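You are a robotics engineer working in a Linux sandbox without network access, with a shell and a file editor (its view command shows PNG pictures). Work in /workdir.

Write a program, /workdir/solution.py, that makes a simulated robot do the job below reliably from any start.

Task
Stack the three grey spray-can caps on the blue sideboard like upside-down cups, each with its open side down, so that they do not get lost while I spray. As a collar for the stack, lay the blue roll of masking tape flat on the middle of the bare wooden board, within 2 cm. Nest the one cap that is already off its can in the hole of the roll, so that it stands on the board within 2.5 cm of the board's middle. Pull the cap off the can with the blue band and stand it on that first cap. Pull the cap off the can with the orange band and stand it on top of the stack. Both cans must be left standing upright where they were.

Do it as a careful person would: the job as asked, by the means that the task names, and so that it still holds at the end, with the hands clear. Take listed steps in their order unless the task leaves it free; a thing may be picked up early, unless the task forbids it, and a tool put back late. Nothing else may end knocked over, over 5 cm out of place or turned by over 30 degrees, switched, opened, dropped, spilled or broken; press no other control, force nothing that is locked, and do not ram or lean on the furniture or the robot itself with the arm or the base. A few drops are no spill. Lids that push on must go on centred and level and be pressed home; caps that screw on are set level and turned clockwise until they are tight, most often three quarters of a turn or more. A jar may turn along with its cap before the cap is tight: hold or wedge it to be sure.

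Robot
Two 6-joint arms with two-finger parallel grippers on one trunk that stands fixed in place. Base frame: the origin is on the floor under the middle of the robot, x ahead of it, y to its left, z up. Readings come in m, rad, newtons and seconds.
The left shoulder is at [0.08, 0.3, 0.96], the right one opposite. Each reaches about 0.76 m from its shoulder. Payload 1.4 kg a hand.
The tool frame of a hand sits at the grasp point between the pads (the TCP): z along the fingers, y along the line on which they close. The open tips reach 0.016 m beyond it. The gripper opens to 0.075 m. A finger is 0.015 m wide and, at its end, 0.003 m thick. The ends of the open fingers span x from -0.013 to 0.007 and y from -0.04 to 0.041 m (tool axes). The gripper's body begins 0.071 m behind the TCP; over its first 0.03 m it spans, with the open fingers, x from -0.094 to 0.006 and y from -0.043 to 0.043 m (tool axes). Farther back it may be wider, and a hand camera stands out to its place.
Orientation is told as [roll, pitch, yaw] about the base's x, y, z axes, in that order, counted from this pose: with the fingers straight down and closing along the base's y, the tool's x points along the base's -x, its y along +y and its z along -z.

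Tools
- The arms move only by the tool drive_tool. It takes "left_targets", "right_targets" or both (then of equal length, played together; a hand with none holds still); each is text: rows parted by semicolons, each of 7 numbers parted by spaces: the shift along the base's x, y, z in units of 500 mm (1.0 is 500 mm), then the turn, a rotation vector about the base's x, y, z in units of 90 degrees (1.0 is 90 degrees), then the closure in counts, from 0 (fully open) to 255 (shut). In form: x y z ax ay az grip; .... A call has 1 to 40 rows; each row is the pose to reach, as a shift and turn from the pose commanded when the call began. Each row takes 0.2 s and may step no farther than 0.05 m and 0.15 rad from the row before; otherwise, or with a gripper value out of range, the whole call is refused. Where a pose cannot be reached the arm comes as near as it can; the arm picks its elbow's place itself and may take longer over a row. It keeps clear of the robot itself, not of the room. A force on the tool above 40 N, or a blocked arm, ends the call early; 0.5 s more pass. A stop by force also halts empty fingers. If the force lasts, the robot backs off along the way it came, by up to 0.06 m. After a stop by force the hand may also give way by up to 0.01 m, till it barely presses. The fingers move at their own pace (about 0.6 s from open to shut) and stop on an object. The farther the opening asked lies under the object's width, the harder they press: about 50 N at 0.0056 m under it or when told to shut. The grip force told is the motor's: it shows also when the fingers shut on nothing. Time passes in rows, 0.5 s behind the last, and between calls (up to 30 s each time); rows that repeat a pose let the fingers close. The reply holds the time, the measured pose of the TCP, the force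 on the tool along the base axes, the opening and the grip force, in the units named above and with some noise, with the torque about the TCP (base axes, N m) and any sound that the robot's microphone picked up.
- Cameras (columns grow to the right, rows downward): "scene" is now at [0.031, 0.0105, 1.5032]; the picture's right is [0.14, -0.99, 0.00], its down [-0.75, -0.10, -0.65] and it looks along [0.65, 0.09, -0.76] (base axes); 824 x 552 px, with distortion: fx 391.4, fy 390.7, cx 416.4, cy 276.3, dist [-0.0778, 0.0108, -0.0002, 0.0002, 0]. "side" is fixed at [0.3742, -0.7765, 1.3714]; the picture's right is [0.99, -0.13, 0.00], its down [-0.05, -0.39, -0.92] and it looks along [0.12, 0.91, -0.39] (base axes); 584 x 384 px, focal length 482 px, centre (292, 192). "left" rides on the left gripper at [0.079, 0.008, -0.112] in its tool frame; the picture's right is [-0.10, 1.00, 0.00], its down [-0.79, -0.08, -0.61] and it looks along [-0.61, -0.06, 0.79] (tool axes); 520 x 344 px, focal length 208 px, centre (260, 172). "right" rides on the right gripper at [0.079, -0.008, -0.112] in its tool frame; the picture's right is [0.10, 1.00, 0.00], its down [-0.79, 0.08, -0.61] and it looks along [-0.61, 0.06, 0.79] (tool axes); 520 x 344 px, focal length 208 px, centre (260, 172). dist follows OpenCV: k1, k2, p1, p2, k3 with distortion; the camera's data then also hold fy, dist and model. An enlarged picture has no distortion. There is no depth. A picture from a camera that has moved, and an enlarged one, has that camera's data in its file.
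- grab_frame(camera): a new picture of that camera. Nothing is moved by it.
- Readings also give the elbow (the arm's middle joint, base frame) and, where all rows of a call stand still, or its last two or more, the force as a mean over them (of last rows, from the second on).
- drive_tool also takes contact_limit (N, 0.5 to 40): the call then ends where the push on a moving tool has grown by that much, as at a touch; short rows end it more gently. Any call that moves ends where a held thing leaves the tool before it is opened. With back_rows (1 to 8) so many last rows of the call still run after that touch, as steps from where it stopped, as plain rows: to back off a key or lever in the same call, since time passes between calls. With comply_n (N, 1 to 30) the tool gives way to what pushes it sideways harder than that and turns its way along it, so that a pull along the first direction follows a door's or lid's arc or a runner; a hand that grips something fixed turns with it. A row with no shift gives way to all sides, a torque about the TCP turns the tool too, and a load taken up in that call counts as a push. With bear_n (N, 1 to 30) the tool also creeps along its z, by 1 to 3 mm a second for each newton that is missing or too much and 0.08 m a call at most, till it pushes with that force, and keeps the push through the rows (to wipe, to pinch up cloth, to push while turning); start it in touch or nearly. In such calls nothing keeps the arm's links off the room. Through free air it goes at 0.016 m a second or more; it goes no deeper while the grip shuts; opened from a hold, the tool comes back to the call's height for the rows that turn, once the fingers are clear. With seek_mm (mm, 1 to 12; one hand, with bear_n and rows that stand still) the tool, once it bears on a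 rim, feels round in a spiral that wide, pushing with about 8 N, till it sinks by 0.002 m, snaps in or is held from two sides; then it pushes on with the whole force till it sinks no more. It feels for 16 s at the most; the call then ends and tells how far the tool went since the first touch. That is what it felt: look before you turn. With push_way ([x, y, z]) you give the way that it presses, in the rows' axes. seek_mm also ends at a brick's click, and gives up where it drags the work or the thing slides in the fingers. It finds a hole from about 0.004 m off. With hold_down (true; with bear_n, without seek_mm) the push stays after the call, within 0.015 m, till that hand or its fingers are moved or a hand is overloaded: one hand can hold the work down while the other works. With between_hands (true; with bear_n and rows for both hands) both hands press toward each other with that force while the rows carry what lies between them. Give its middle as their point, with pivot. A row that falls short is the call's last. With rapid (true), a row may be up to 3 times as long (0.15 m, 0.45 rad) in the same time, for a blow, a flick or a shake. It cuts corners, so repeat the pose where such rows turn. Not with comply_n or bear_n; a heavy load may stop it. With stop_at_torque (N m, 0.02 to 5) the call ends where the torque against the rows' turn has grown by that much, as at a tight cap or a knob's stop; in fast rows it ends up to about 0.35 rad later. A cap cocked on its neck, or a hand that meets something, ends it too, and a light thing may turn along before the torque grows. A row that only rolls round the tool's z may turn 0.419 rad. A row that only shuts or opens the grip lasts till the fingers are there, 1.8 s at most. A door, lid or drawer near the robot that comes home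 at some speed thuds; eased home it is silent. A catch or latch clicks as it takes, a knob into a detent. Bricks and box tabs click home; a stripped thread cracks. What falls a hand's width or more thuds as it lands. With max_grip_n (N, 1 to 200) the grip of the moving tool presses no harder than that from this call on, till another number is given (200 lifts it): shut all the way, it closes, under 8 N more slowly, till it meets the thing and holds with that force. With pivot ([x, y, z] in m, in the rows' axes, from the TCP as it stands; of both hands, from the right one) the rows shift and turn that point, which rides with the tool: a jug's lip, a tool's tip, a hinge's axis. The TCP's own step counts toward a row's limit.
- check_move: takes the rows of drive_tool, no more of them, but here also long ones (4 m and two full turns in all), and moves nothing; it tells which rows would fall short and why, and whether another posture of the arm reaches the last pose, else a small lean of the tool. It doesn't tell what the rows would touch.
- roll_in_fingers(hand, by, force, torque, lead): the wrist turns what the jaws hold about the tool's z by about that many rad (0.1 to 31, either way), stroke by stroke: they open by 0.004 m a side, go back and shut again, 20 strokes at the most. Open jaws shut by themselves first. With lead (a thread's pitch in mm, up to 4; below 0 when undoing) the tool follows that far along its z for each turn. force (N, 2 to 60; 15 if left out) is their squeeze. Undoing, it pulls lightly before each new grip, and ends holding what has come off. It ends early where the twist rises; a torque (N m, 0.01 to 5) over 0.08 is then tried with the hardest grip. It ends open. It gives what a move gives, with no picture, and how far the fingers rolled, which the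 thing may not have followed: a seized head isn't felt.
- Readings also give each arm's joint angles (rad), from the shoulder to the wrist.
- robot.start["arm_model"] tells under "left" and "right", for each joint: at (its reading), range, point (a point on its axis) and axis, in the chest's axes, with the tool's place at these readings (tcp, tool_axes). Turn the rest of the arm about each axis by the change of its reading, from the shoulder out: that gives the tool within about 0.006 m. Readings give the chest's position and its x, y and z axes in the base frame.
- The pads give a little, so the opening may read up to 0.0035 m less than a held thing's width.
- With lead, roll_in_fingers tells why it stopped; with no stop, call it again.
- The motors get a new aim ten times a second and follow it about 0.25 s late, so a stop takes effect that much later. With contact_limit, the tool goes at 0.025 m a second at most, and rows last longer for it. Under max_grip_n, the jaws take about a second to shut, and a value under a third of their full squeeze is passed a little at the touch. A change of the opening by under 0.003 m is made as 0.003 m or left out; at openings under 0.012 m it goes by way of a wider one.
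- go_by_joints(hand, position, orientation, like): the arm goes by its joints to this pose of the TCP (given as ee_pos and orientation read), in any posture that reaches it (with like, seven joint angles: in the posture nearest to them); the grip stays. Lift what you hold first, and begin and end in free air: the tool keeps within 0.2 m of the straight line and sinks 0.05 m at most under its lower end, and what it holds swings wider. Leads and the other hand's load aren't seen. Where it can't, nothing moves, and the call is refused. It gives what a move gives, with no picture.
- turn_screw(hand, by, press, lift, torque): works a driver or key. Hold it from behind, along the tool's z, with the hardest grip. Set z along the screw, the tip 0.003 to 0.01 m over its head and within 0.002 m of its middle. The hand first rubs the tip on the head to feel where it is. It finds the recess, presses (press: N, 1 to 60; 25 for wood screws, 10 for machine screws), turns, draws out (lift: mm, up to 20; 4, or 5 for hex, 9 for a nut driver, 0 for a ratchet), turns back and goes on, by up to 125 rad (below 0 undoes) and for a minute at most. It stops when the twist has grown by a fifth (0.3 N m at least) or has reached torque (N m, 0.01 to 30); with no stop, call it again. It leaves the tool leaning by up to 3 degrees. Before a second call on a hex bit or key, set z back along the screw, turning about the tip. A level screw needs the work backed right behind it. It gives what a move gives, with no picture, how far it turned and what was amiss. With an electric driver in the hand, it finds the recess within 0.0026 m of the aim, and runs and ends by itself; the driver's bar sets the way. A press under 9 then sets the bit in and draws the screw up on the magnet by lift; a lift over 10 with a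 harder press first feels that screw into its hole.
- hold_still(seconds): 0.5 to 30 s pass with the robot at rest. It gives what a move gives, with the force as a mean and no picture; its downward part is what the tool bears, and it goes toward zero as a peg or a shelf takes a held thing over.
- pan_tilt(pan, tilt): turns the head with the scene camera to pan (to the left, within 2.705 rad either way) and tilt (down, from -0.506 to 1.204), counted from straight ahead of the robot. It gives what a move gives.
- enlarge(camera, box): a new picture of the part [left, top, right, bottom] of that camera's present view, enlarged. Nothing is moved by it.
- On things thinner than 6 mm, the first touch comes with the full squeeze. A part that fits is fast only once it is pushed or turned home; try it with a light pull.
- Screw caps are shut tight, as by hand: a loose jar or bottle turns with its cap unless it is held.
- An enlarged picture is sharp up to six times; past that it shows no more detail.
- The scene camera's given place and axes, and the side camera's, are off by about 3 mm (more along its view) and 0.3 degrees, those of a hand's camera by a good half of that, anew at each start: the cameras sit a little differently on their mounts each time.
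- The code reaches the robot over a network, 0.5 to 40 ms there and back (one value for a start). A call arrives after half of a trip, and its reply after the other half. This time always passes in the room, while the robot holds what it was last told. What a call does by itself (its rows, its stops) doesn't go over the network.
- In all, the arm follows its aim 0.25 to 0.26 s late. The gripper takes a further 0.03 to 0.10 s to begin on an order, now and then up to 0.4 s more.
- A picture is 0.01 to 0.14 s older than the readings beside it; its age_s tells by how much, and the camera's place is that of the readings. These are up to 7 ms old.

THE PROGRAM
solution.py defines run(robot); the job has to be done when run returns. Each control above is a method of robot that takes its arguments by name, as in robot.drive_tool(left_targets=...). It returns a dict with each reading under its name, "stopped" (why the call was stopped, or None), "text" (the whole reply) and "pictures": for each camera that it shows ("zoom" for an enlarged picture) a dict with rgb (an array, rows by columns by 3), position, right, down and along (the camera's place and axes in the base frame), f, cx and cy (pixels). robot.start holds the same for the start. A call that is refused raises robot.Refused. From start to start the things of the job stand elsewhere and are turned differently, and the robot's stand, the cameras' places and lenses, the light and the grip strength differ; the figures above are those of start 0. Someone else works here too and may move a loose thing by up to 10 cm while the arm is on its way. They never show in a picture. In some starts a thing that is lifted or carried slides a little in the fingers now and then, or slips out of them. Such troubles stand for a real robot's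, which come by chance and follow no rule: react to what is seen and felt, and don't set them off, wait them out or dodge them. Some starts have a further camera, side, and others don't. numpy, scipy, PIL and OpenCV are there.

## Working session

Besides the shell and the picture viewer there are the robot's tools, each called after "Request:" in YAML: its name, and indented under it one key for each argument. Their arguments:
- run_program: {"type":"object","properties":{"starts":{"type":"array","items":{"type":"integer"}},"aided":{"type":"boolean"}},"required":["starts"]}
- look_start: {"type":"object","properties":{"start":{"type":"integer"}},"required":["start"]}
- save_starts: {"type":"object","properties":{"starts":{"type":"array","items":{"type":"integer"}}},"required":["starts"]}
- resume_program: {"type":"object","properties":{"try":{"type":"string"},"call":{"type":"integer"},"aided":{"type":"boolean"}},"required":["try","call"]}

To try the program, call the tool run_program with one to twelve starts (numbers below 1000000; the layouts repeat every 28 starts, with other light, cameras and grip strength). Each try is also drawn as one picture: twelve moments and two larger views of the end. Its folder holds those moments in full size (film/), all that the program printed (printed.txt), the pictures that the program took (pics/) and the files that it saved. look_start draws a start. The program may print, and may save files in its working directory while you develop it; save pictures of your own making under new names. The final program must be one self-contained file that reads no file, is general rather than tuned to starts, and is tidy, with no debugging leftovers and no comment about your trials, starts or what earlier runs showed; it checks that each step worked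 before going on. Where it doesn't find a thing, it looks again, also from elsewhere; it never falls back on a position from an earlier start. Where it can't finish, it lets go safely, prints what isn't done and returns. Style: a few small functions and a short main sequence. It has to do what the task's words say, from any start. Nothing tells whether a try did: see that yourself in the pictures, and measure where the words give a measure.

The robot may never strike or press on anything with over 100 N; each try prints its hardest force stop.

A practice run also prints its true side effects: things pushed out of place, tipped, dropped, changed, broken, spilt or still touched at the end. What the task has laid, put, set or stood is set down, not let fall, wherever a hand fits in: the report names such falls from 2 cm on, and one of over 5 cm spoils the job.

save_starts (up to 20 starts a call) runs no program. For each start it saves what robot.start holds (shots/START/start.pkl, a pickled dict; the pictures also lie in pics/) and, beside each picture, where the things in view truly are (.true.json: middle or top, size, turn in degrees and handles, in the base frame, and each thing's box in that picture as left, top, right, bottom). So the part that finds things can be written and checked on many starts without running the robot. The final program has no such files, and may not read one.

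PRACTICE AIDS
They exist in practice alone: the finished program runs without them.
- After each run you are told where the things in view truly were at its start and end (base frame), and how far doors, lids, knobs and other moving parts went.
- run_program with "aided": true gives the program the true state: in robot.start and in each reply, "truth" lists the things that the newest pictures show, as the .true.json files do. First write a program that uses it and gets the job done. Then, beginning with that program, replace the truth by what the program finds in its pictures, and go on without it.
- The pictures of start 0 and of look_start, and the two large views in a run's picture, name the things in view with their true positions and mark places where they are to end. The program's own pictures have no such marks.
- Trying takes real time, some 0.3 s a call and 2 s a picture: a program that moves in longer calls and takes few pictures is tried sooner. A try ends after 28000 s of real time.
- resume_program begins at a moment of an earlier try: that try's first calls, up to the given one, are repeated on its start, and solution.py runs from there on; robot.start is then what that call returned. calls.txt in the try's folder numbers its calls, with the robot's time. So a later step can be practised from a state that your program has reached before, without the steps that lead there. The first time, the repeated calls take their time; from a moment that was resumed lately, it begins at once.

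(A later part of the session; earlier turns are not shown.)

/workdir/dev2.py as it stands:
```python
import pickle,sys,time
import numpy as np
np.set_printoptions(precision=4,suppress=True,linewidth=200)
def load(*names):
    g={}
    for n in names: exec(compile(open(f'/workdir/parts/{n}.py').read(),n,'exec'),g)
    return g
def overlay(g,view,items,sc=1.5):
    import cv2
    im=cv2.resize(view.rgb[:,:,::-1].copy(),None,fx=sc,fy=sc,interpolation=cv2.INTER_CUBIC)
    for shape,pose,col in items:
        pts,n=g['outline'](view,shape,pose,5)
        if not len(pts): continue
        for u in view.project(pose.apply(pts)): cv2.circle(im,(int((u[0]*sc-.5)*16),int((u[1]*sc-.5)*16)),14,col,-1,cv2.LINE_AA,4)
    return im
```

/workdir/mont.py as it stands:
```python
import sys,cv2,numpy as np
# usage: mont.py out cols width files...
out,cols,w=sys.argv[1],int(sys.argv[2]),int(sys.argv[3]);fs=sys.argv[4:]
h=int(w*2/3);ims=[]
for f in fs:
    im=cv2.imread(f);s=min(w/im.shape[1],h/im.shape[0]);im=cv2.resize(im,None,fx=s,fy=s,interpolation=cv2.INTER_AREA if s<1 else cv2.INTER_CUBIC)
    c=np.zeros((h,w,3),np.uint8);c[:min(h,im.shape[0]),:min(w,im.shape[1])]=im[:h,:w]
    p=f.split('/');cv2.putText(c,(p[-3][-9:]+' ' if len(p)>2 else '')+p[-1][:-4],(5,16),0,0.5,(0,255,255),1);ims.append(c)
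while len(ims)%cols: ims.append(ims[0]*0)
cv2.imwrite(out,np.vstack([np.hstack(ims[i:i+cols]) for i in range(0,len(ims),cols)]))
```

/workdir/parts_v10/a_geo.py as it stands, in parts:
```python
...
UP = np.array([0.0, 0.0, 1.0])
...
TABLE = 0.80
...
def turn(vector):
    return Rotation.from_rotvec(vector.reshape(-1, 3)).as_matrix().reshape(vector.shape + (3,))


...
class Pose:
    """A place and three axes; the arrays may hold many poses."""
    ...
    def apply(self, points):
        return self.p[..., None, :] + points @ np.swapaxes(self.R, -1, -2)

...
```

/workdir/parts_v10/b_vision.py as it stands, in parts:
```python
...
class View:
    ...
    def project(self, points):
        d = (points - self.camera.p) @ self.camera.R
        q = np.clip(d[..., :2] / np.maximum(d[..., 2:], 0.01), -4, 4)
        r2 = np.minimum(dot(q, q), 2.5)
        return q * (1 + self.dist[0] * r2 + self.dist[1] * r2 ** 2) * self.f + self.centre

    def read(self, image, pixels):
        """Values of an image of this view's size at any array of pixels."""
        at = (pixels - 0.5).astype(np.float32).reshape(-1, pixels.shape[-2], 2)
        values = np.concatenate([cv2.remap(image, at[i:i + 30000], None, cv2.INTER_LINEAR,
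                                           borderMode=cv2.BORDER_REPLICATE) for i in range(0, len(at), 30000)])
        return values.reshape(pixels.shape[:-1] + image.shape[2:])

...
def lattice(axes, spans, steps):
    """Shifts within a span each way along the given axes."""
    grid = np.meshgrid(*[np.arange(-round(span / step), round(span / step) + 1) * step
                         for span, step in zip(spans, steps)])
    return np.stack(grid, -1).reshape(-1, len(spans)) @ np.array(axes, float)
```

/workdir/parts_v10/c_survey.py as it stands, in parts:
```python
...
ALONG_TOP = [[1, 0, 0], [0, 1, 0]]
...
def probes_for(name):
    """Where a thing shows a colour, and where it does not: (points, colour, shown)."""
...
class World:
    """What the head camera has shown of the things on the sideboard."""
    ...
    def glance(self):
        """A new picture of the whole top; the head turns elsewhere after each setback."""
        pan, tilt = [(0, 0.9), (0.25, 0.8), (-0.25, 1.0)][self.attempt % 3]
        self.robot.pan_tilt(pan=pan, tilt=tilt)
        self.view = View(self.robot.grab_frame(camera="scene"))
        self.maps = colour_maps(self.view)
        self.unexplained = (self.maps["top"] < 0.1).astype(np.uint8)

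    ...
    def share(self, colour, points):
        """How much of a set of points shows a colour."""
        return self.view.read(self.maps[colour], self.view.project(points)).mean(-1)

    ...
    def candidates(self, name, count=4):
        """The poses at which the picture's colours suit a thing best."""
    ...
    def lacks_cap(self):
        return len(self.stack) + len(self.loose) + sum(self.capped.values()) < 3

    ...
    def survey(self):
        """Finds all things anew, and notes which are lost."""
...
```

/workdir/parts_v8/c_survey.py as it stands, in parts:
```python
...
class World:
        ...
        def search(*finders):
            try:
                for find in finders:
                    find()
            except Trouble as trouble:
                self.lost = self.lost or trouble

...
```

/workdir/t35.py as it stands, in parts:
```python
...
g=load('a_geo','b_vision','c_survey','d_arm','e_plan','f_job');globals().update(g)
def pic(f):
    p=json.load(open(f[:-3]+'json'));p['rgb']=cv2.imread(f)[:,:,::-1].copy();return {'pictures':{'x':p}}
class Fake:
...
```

```bash
cd /workdir && cat > t48.py <<'E'
from t35 import *
def tones(v):
    log = np.log(cv2.GaussianBlur(v.rgb.astype(np.float32), (0, 0), 0.7) + 4)
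    tone = np.dstack([log[..., 0] - log[..., 1], log[..., 2] - log[..., 1], log[..., 1]])
    middle = lattice(ALONG_TOP, [0.12, 0.3], [0.01, 0.01]) + [0.55, 0, TABLE]
    m=np.median(v.read(tone, v.project(middle)), 0)
    return tone-m,m
if __name__=='__main__':
  for n in('006','029','064','073','143','157'):
    f='runs/067_start617/pics/%s_scene.png'%n
    r=Fake();r.scene=pic(f);w=World(r);w.glance();v=w.view
    t,m=tones(v)
    cap=Pose([.46,-.139,.8]);board=Pose([.647,-.116,.8],turn(np.radians(74)*UP))
    at=lambda P:np.median(v.read(t,v.project(P)),0).round(3)
    print(n,'ref',m.round(3),'cap',at(cap.apply(probes_for('cap')[0][0])),'board',at(board.apply(probes_for('board')[0][0])))
    for nm,p in(('cap',cap),('board',board)):
        print('    ',nm,[round(float(w.share(c,p.apply(P))),2) for P,c,s in probes_for(nm)],[c.p[:2] for c in w.candidates(nm)])
E
python3 t48.py; cat shots/0/pics/000_scene.true.json | head -c 900
```

```text
006 ref [-0.204  0.025  4.951] cap [ 0.159 -0.038  0.057] board [ 0.214 -0.19   0.019]
     cap [0.74, 0.01] [array([ 0.54, -0.3 ]), array([ 0.45, -0.14]), array([0.715, 0.105]), array([ 0.575, -0.32 ])]
     board [0.38, 0.01] [array([ 0.63, -0.12]), array([ 0.64, -0.08]), array([ 0.62, -0.16]), array([ 0.59, -0.13])]
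029 ref [-0.206  0.025  4.935] cap [ 0.16  -0.037  0.041] board [ 0.203 -0.177 -0.014]
     cap [0.74, 0.01] [array([ 0.54, -0.31]), array([ 0.455, -0.14 ]), array([0.715, 0.1  ]), array([ 0.58 , -0.325])]
     board [0.38, 0.0] [array([ 0.63, -0.12]), array([ 0.62, -0.16]), array([ 0.64, -0.08]), array([ 0.67, -0.11])]
064 ref [-0.206  0.025  4.935] cap [ 0.161 -0.034  0.038] board [ 0.192 -0.173 -0.005]
     cap [0.74, 0.01] [array([ 0.54, -0.31]), array([ 0.455, -0.14 ]), array([0.715, 0.1  ]), array([ 0.58 , -0.325])]
     board [0.37, 0.0] [array([ 0.63, -0.12]), array([ 0.62, -0.16]), array([ 0.64, -0.08]), array([ 0.67, -0.12])]
073 ref [-0.204  0.025  4.938] cap [ 0.158 -0.036  0.067] board [ 0.21  -0.195  0.013]
     cap [0.73, 0.01] [array([ 0.54, -0.3 ]), array([ 0.45, -0.14]), array([0.715, 0.105]), array([ 0.575, -0.32 ])]
     board [0.39, 0.02] [array([ 0.63, -0.12]), array([ 0.64, -0.08]), array([ 0.62, -0.16]), array([ 0.59, -0.13])]
143 ref [-0.207  0.026  4.944] cap [ 0.164 -0.038  0.061] board [ 0.197 -0.169 -0.016]
     cap [0.75, 0.01] [array([ 0.54, -0.3 ]), array([ 0.455, -0.14 ]), array([0.715, 0.105]), array([ 0.575, -0.32 ])]
     board [0.34, 0.01] [array([ 0.63, -0.12]), array([ 0.59, -0.11]), array([ 0.57, -0.25]), array([ 0.61, -0.18])]
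157 ref [-0.208  0.026  4.942] cap [ 0.16  -0.039  0.027] board [ 0.173 -0.147 -0.036]
     cap [0.76, 0.01] [array([ 0.54, -0.31]), array([ 0.455, -0.14 ]), array([0.715, 0.1  ]), array([ 0.58 , -0.325])]
     board [0.33, 0.0] [array([ 0.63, -0.12]), array([ 0.65, -0.16]), array([ 0.64, -0.05]), array([ 0.57, -0.09])]
{"time_s": 0.0, "things": [{"name": "masking tape", "centre": [0.41, 0.242, 0.812], "size": [0.112, 0.112, 0.025], "yaw": -73.0, "tilt": 0, "foot_top_z": [0.8, 0.825], "box": [301, 320, 358, 375]}, {"name": "bare sample board", "centre": [0.649, -0.065, 0.809], "size": [0.19, 0.13, 0.018], "yaw": -98.0, "tilt": 0, "foot_top_z": [0.8, 0.818], "box": [438, 246, 527, 307]}, {"name": "lid", "centre": [0.44, -0.03, 0.826], "size": [0.066, 0.066, 0.051], "yaw": 90.0, "tilt": 0, "foot_top_z": [0.8, 0.851], "box": [448, 327, 481, 367]}, {"name": "spray can", "centre": [0.568, 0.252, 0.889], "size": [0.066, 0.066, 0.179], "yaw": -36.0, "tilt": 0, "foot_top_z": [0.8, 0.979], "box": [319, 245, 359, 301]}, {"name": "lid", "centre": [0.568, 0.252, 0.973], "size": [0.066, 0.066, 0.051], "yaw": -36.0, "tilt": 0, "foot_top_z": [0.947, 0.999], "box": [314, 216, 350, 256]}, {"name": "spray can", "centre":
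```

```bash
cd /workdir && cat > t49.py <<'E'
from t35 import *
d=sys.argv[1]
z=sorted(glob.glob(d+'/pics/*.png'),key=lambda f:int(f.split('/')[-1].split('_')[0]));r=Fake();w=World(r)
names={id(v):k for k,v in g.items() if isinstance(v,g['Shape'])}
fit0=g['fit'];cnt=[0]
import os;os.makedirs('/tmp/f',exist_ok=True)
def fit(view,shape,guess,doubt,*a):
    pose,q=fit0(view,shape,guess,doubt,*a);cnt[0]+=1
    nm=names.get(id(shape),'?')
    if nm!='LYING' or q>0.6:
        print('  ',cnt[0],nm,pose.p.round(4),'d',((pose.p-guess.p)*1e3).round(1),'yaw %.0f %.0f q %.2f'%(*[np.degrees(np.arctan2(p.R[1,0],p.R[0,0])) for p in(guess,pose)],q))
        cv2.imwrite('/tmp/f/%03d.jpg'%cnt[0],overlay(g,view,[(shape,guess,(0,0,255)),(shape,pose,(0,255,0))],1.0))
    return pose,q
g['fit']=fit
for i,f in enumerate(z):
    if 'scene' not in f or '/000_' in f: continue
    if sys.argv[2:] and f.split('/')[-1][:3] not in sys.argv[2:]: continue
    r.scene=pic(f);r.zooms=[]
    for h in z[i+1:]:
        if 'zoom' not in h:break
        r.zooms.append(pic(h))
    print(f);w.survey();print(w.lost,w.lacks_cap())
E
python3 t49.py runs/067_start617 006 029 064 073 089 143 157
```

```text
runs/067_start617/pics/006_scene.png
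   1 BOARD [ 0.64   -0.12    0.7926] d [10.   0.  -7.4] yaw 74 74 q 0.54
   2 BOARD [ 0.6331 -0.1187  0.7989] d [ 3.1  1.3 -1.1] yaw 78 76 q 0.34
   3 BOARD [ 0.6401 -0.12    0.7925] d [10.1  0.  -7.5] yaw 70 74 q 0.56
   4 BOARD [ 0.6359 -0.1236  0.7998] d [ 5.9 -3.6 -0.2] yaw 83 82 q 0.18
   5 BOARD [ 0.6364 -0.1254  0.8002] d [ 6.4 -5.4  0.2] yaw 66 67 q 0.18
   6 BOARD [ 0.6438 -0.0847  0.8002] d [ 3.8 -4.7  0.2] yaw 74 74 q 0.30
   7 BOARD [ 0.6417 -0.0827  0.7997] d [ 1.7 -2.7 -0.3] yaw 78 76 q 0.19
   8 BOARD [ 0.6426 -0.0839  0.7998] d [ 2.6 -3.9 -0.2] yaw 70 72 q 0.20
   9 BOARD [ 0.6463 -0.0801  0.7999] d [ 6.3 -0.1 -0.1] yaw 83 82 q 0.13
   10 BOARD [ 0.6405 -0.0816  0.7999] d [ 0.5 -1.6 -0.1] yaw 66 67 q 0.10
   11 BOARD [ 0.6235 -0.1556  0.8004] d [3.5 4.4 0.4] yaw 74 74 q 0.29
   12 BOARD [ 0.6204 -0.1637  0.7998] d [ 0.4 -3.7 -0.2] yaw 78 76 q 0.19
   13 BOARD [ 0.6231 -0.15    0.7994] d [ 3.1 10.  -0.6] yaw 70 72 q 0.22
   14 BOARD [ 0.6298 -0.1593  0.8001] d [9.8 0.7 0.1] yaw 83 82 q 0.10
   15 BOARD [ 0.6235 -0.1565  0.8   ] d [3.5 3.5 0. ] yaw 66 66 q 0.11
   16 BOARD [ 0.5884 -0.1311  0.8001] d [-1.6 -1.1  0.1] yaw 156 157 q 0.07
   17 BOARD [ 0.5933 -0.137   0.8002] d [ 3.3 -7.   0.2] yaw 160 164 q 0.39
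   18 BOARD [ 0.5867 -0.132   0.7999] d [-3.3 -2.  -0.1] yaw 152 153 q 0.07
   19 BOARD [ 0.5932 -0.137   0.8003] d [ 3.2 -7.   0.3] yaw 164 164 q 0.39
   20 BOARD [ 0.5785 -0.1314  0.8005] d [-11.5  -1.4   0.5] yaw 148 149 q 0.09
   21 TAPE [0.4715 0.0079 0.7919] d [ 6.5  2.9 -8.1] yaw 0 0 q 0.99
   22 CAP_TOP [0.458  0.0103 0.8   ] d [-8.3  2.4 -0. ] yaw 0 0 q 0.54
   23 CAP_TOP [0.4391 0.012  0.851 ] d [-27.2   4.2  -0.2] yaw 0 0 q 0.18
   24 CAP_TOP [0.4747 0.0195 0.9026] d [ 8.4 11.7  0.2] yaw 0 0 q 0.12
   25 CAN_BODY [ 0.432  -0.2454  0.8005] d [ 7.  -5.4  0.5] yaw 0 -0 q 0.76
   26 CAP [ 0.4257 -0.2405  0.942 ] d [-6.6  5.1 -5.4] yaw -0 -0 q 0.97
   27 CAN_BODY [0.5963 0.0885 0.7995] d [11.3  3.5 -0.5] yaw 0 -0 q 0.90
   28 CAP [0.5828 0.0859 0.9444] d [-13.   -2.5  -3. ] yaw -0 -0 q 0.55
   29 CAP [ 0.452  -0.1426  0.7952] d [ 2.  -2.6 -4.8] yaw 0 0 q 0.89
   30 CAP [ 0.5991 -0.5538  0.8   ] d [ 9.1 -3.8 -0. ] yaw 0 -0 q 0.26
   55 CAP [0.811  0.1699 0.8001] d [6.  4.9 0.1] yaw 0 0 q 0.08
   80 CAP [0.8112 0.0627 0.8001] d [6.2 2.7 0.1] yaw 0 0 q 0.10
   105 CAP [0.8043 0.1139 0.8001] d [ 4.3 -1.1  0.1] yaw 0 -0 q 0.00
['the board'] True
runs/067_start617/pics/029_scene.png
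   130 BOARD [ 0.6424 -0.1219  0.7924] d [12.4 -1.9 -7.6] yaw 74 74 q 0.61
   131 BOARD [ 0.6361 -0.1203  0.7984] d [ 6.1 -0.3 -1.6] yaw 78 76 q 0.35
   132 BOARD [ 0.6435 -0.1222  0.7909] d [13.5 -2.2 -9.1] yaw 70 74 q 0.68
   133 BOARD [ 0.6399 -0.115   0.7999] d [ 9.9  5.  -0.1] yaw 83 82 q 0.17
   134 BOARD [ 0.6354 -0.1209  0.8003] d [ 5.4 -0.9  0.3] yaw 66 69 q 0.18
   135 TAPE [0.4729 0.0064 0.7927] d [ 7.9  1.4 -7.3] yaw 0 0 q 1.00
   136 CAP_TOP [0.46   0.0103 0.8   ] d [-8.3  3.8  0. ] yaw 0 0 q 0.52
   137 CAP_TOP [0.4409 0.0127 0.8512] d [-27.4   6.1  -0. ] yaw 0 0 q 0.24
   138 CAP_TOP [ 0.456  -0.0083  0.9023] d [-12.3 -14.8  -0.1] yaw 0 0 q 0.14
   139 CAN_BODY [ 0.4338 -0.2477  0.8006] d [13.8 -7.7  0.6] yaw 0 0 q 0.69
   140 CAP [ 0.4271 -0.2419  0.943 ] d [-7.1  6.1 -4.4] yaw 0 0 q 0.92
   141 CAN_BODY [0.5982 0.0867 0.7996] d [13.2  1.7 -0.4] yaw 0 0 q 0.90
   142 CAP [0.5866 0.0855 0.9427] d [-11.2  -1.1  -4.7] yaw 0 0 q 0.74
   143 CAP [ 0.4541 -0.1443  0.7949] d [-0.9 -4.3 -5.1] yaw 0 -0 q 0.94
[] False
runs/067_start617/pics/064_scene.png
   144 BOARD [ 0.6426 -0.1219  0.7923] d [ 7.  -1.5 -7.7] yaw 74 74 q 0.61
   145 BOARD [ 0.6346 -0.1211  0.7981] d [-1.  -0.7 -1.9] yaw 78 74 q 0.67
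   146 BOARD [ 0.6435 -0.1223  0.7906] d [ 7.9 -1.9 -9.4] yaw 70 74 q 0.63
   147 BOARD [ 0.6364 -0.1193  0.8001] d [0.8 1.1 0.1] yaw 82 81 q 0.19
   148 BOARD [ 0.6383 -0.1273  0.7998] d [ 2.7 -6.9 -0.2] yaw 66 67 q 0.20
   149 TAPE [0.4729 0.0064 0.7927] d [ 7.9  1.4 -7.3] yaw 0 0 q 1.00
   150 CAP_TOP [0.4596 0.0028 0.8   ] d [-8.8 -3.7 -0. ] yaw 0 0 q 0.47
   151 CAP_TOP [ 0.4859 -0.0111  0.8514] d [ 17.5 -17.6   0.2] yaw 0 0 q 0.18
   152 CAP_TOP [ 0.4562 -0.0079  0.9022] d [-12.1 -14.4  -0.2] yaw 0 0 q 0.13
   153 CAN_BODY [ 0.4269 -0.2435  0.7996] d [ 6.9 -3.5 -0.4] yaw 0 -0 q 0.66
   154 CAP [ 0.4271 -0.2419  0.943 ] d [ 0.4  1.4 -4.4] yaw -0 -0 q 0.93
   155 CAN_BODY [0.5982 0.0867 0.7996] d [13.2  1.7 -0.4] yaw 0 0 q 0.89
   156 CAP [0.587  0.0857 0.9423] d [-10.8  -0.9  -5.1] yaw 0 0 q 0.87
   157 CAP [ 0.4541 -0.1443  0.7949] d [-0.9 -4.3 -5.1] yaw 0 -0 q 0.95
[] False
runs/067_start617/pics/073_scene.png
   158 BOARD [ 0.6403 -0.1201  0.7921] d [ 7.4  0.6 -7.9] yaw 74 74 q 0.56
   159 BOARD [ 0.6304 -0.1193  0.7993] d [-2.5  1.4 -0.7] yaw 78 74 q 0.61
   160 BOARD [ 0.6325 -0.1172  0.7979] d [-0.4  3.5 -2.1] yaw 70 74 q 0.72
   161 BOARD [ 0.6368 -0.1249  0.7997] d [ 3.9 -4.2 -0.3] yaw 82 81 q 0.19
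   162 BOARD [ 0.6354 -0.125   0.8002] d [ 2.5 -4.3  0.2] yaw 66 67 q 0.20
   163 TAPE [0.4714 0.0079 0.792 ] d [ 6.4  2.9 -8. ] yaw 0 -0 q 1.00
   164 CAP_TOP [0.458 0.01  0.8  ] d [-8.3  2.2 -0. ] yaw -0 -0 q 0.49
   165 CAP_TOP [0.4396 0.0066 0.8509] d [-26.7  -1.2  -0.3] yaw -0 -0 q 0.20
   166 CAP_TOP [0.4735 0.0197 0.9023] d [ 7.2 11.8 -0.1] yaw -0 -0 q 0.13
   167 CAN_BODY [ 0.432  -0.2455  0.8005] d [ 7.  -5.5  0.5] yaw 0 -0 q 0.77
   168 CAP [ 0.4257 -0.2406  0.9419] d [-6.6  5.1 -5.5] yaw -0 -0 q 0.97
   169 CAN_BODY [0.5963 0.0884 0.7995] d [11.3  3.4 -0.5] yaw 0 -0 q 0.92
   170 CAP [0.5823 0.0857 0.9449] d [-13.5  -2.6  -2.5] yaw -0 -0 q 0.56
   171 CAP [ 0.4519 -0.1426  0.7953] d [ 1.9 -2.6 -4.7] yaw 0 0 q 0.90
   172 CAP [ 0.5995 -0.5545  0.8   ] d [19.5 -4.5 -0. ] yaw 0 0 q 0.21
   197 CAP [0.8107 0.173  0.8001] d [5.7 8.  0.1] yaw 0 0 q 0.10
   222 CAP [0.8008 0.1151 0.8   ] d [0.8 0.1 0. ] yaw 0 0 q 0.00
   247 CAP [0.8113 0.0621 0.8001] d [ 6.3 -2.9  0.1] yaw 0 0 q 0.10
[] True
runs/067_start617/pics/089_scene.png
   272 BOARD [ 0.6425 -0.1218  0.7924] d [11.8 -5.  -7.6] yaw 74 74 q 0.61
   273 BOARD [ 0.6359 -0.1202  0.7986] d [ 5.2 -3.3 -1.4] yaw 78 76 q 0.36
   274 BOARD [ 0.6431 -0.122   0.7915] d [12.5 -5.2 -8.5] yaw 70 74 q 0.68
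   275 BOARD [ 0.633  -0.1151  0.8   ] d [2.3 1.8 0. ] yaw 82 81 q 0.14
   276 BOARD [ 0.6392 -0.1275  0.8001] d [  8.5 -10.7   0.1] yaw 66 67 q 0.19
   277 TAPE [0.473  0.0065 0.7928] d [ 8.   1.5 -7.2] yaw 0 0 q 1.00
   278 CAP_TOP [0.4604 0.0091 0.8   ] d [-8.   2.5  0. ] yaw 0 0 q 0.47
   279 CAP_TOP [ 0.4854 -0.0127  0.8513] d [ 17.  -19.3   0.1] yaw 0 0 q 0.18
   280 CAP_TOP [ 0.4446 -0.0108  0.9022] d [-23.8 -17.4  -0.2] yaw 0 0 q 0.16
   281 CAN_BODY [ 0.4339 -0.2476  0.8006] d [ 8.9 -7.6  0.6] yaw 0 0 q 0.68
   282 CAP [ 0.4272 -0.2418  0.9429] d [-7.1  6.  -4.5] yaw 0 0 q 0.96
   283 CAN_BODY [0.5982 0.0867 0.7997] d [13.2  1.7 -0.3] yaw 0 0 q 0.89
   284 CAP [0.5862 0.0854 0.9431] d [-11.7  -1.3  -4.3] yaw 0 0 q 0.68
   285 CAP [ 0.4542 -0.1442  0.7949] d [-0.8 -4.2 -5.1] yaw 0 -0 q 0.95
[] False
runs/067_start617/pics/143_scene.png
   286 BOARD [ 0.6401 -0.12    0.7924] d [ 4.3  0.3 -7.6] yaw 74 74 q 0.59
   287 BOARD [ 0.633  -0.1189  0.799 ] d [-2.8  1.5 -1. ] yaw 78 76 q 0.37
   288 BOARD [ 0.649  -0.1221  0.7975] d [13.2 -1.8 -2.5] yaw 70 74 q 0.52
   289 BOARD [ 0.6368 -0.1243  0.8001] d [ 1.  -4.   0.1] yaw 82 81 q 0.20
   290 BOARD [ 0.6392 -0.1206  0.7999] d [ 3.4 -0.3 -0.1] yaw 66 67 q 0.20
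   291 BOARD [ 0.6401 -0.12    0.7924] d [10.1 -0.  -7.6] yaw 74 74 q 0.59
   292 BOARD [ 0.6331 -0.1187  0.7995] d [ 3.1  1.3 -0.5] yaw 78 76 q 0.34
   293 BOARD [ 0.64   -0.12    0.7925] d [10.   0.  -7.5] yaw 70 74 q 0.56
   294 BOARD [ 0.6381 -0.1149  0.8   ] d [8.1 5.1 0. ] yaw 83 81 q 0.19
   295 BOARD [ 0.6369 -0.1259  0.8   ] d [ 6.9 -5.9  0. ] yaw 66 67 q 0.22
   296 BOARD [ 0.5951 -0.1063  0.7995] d [ 5.1  3.7 -0.5] yaw 74 74 q 0.16
   297 BOARD [ 0.5928 -0.109   0.7999] d [ 2.8  1.  -0.1] yaw 78 77 q 0.07
   298 BOARD [ 0.5935 -0.1065  0.7998] d [ 3.5  3.5 -0.2] yaw 70 71 q 0.12
   299 BOARD [ 0.6059 -0.1167  0.8004] d [15.9 -6.7  0.4] yaw 83 83 q 0.09
   300 BOARD [ 0.5987 -0.1097  0.7998] d [ 8.7  0.3 -0.2] yaw 66 67 q 0.09
   301 BOARD [ 0.5782 -0.242   0.8   ] d [ 8.2  8.  -0. ] yaw 60 59 q 0.16
   302 BOARD [ 0.581  -0.2538  0.8001] d [11.  -3.8  0.1] yaw 64 65 q 0.11
   303 BOARD [ 0.5703 -0.2501  0.8   ] d [ 0.3 -0.1  0. ] yaw 56 56 q 0.15
   304 BOARD [ 0.5883 -0.2468  0.7999] d [18.3  3.2 -0.1] yaw 68 68 q 0.16
   305 BOARD [ 0.5707 -0.2425  0.7999] d [ 0.7  7.5 -0.1] yaw 52 52 q 0.15
   306 BOARD [ 0.622  -0.163   0.7995] d [12.  17.  -0.5] yaw 74 74 q 0.35
   307 BOARD [ 0.617  -0.1789  0.8004] d [7.  1.1 0.4] yaw 78 78 q 0.17
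   308 BOARD [ 0.6163 -0.1701  0.7998] d [ 6.3  9.9 -0.2] yaw 70 72 q 0.24
   309 BOARD [ 0.6232 -0.1665  0.8002] d [13.2 13.5  0.2] yaw 83 81 q 0.17
   310 BOARD [ 0.6086 -0.1901  0.7997] d [ -1.4 -10.1  -0.3] yaw 66 67 q 0.13
   311 TAPE [ 0.6435 -0.1152  0.8094] d [ 8.5 -0.2 -8.6] yaw 0 0 q 0.98
   312 CAP_TOP [ 0.6208 -0.108   0.8179] d [-14.9   5.7  -0.1] yaw 0 0 q 0.50
   313 CAP_TOP [ 0.6261 -0.1133  0.8691] d [-9.6  0.5 -0.1] yaw 0 0 q 0.12
   314 CAP_TOP [ 0.6466 -0.1185  0.9206] d [10.8 -4.7  0.2] yaw 0 0 q 0.00
   315 CAN_BODY [ 0.4319 -0.2454  0.8005] d [ 6.9 -5.4  0.5] yaw 0 -0 q 0.76
   316 CAP [ 0.4257 -0.2405  0.9419] d [-6.5  5.1 -5.5] yaw -0 -0 q 0.96
   317 CAN_BODY [0.5962 0.0884 0.7995] d [16.2  3.4 -0.5] yaw 0 -0 q 0.91
   318 CAP [0.5821 0.0857 0.9451] d [-13.7  -2.6  -2.3] yaw -0 -0 q 0.54
   319 CAP [ 0.4519 -0.1426  0.7953] d [-3.1 -2.6 -4.7] yaw 0 0 q 0.89
   320 CAP [ 0.5991 -0.5539  0.8001] d [19.1 -3.9  0.1] yaw 0 -0 q 0.22
   345 CAP [0.8107 0.1703 0.8001] d [10.7  0.3  0.1] yaw 0 0 q 0.09
   370 CAP [0.8032 0.1193 0.8   ] d [3.2 4.3 0. ] yaw 0 -0 q 0.00
   395 CAP [0.8113 0.0654 0.8   ] d [ 1.3 -4.6  0. ] yaw 0 0 q 0.07
['the board'] True
runs/067_start617/pics/157_scene.png
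   420 BOARD [ 0.642  -0.1218  0.7931] d [ 6.2 -1.4 -6.9] yaw 74 74 q 0.63
   421 BOARD [ 0.6335 -0.1198  0.7985] d [-2.3  0.5 -1.5] yaw 78 75 q 0.42
   422 BOARD [ 0.6422 -0.1218  0.7928] d [ 6.4 -1.5 -7.2] yaw 70 74 q 0.66
   423 BOARD [ 0.6393 -0.1261  0.8001] d [ 3.5 -5.7  0.1] yaw 82 81 q 0.22
   424 BOARD [ 0.6391 -0.1281  0.8001] d [ 3.3 -7.8  0.1] yaw 66 67 q 0.21
   425 TAPE [ 0.6451 -0.1169  0.8104] d [10.1 -1.9 -7.6] yaw 0 -0 q 0.99
   426 CAP_TOP [ 0.624  -0.109   0.8179] d [-14.4   6.3  -0.1] yaw -0 -0 q 0.50
   427 CAP_TOP [ 0.6266 -0.1091  0.8691] d [-11.7   6.2  -0.1] yaw -0 -0 q 0.15
   428 CAP_TOP [ 0.6384 -0.1152  0.9204] d [0.1 0.2 0. ] yaw -0 -0 q 0.00
   429 CAN_BODY [ 0.427  -0.2434  0.7996] d [ 2.  -3.4 -0.4] yaw 0 -0 q 0.66
   430 CAP [ 0.4272 -0.2418  0.943 ] d [ 0.4  1.4 -4.4] yaw -0 0 q 0.94
   431 CAN_BODY [0.5982 0.0867 0.7996] d [13.2  1.7 -0.4] yaw 0 0 q 0.89
   432 CAP [0.587  0.0857 0.9424] d [-10.9  -0.9  -5. ] yaw 0 0 q 0.85
   433 CAP [ 0.4541 -0.1442  0.795 ] d [-0.9 -4.2 -5. ] yaw 0 -0 q 0.94
[] False
```

```bash
cd /workdir && python3 mont.py /tmp/m.png 2 824 /tmp/f/001.jpg /tmp/f/160.jpg /tmp/f/027.jpg /tmp/f/028.jpg
```

```text
(no output)
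```

View /tmp/m.png

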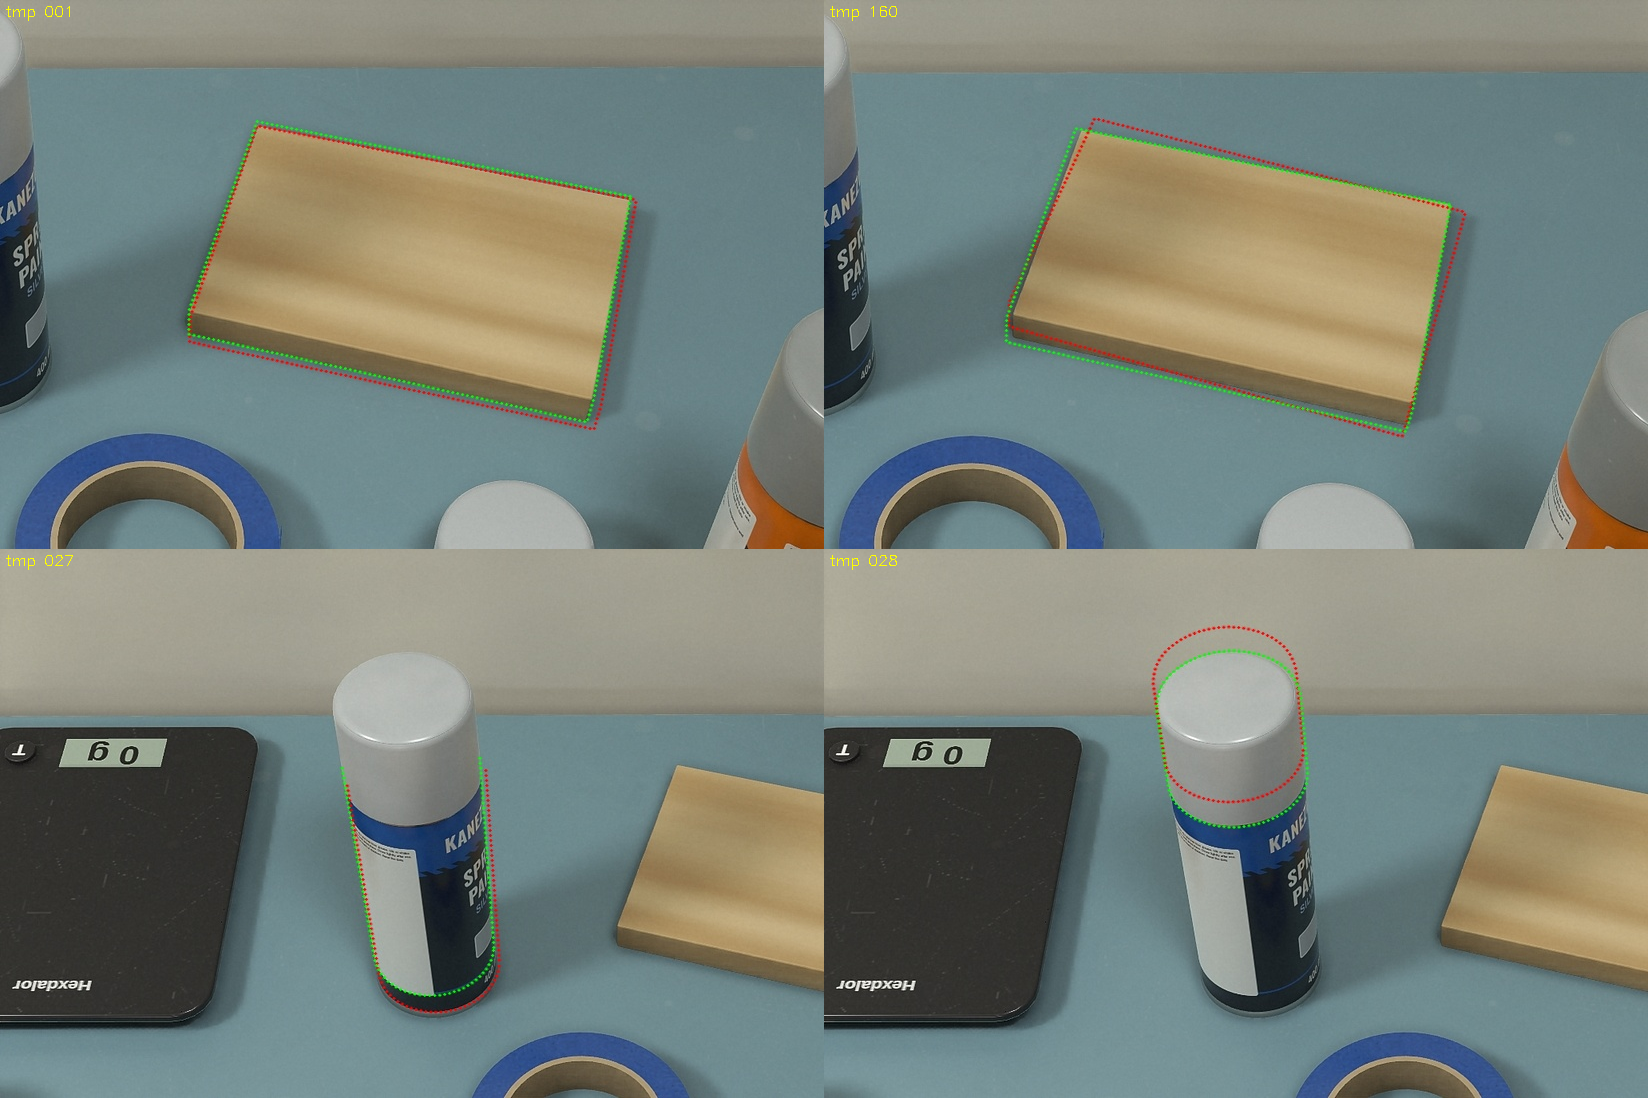

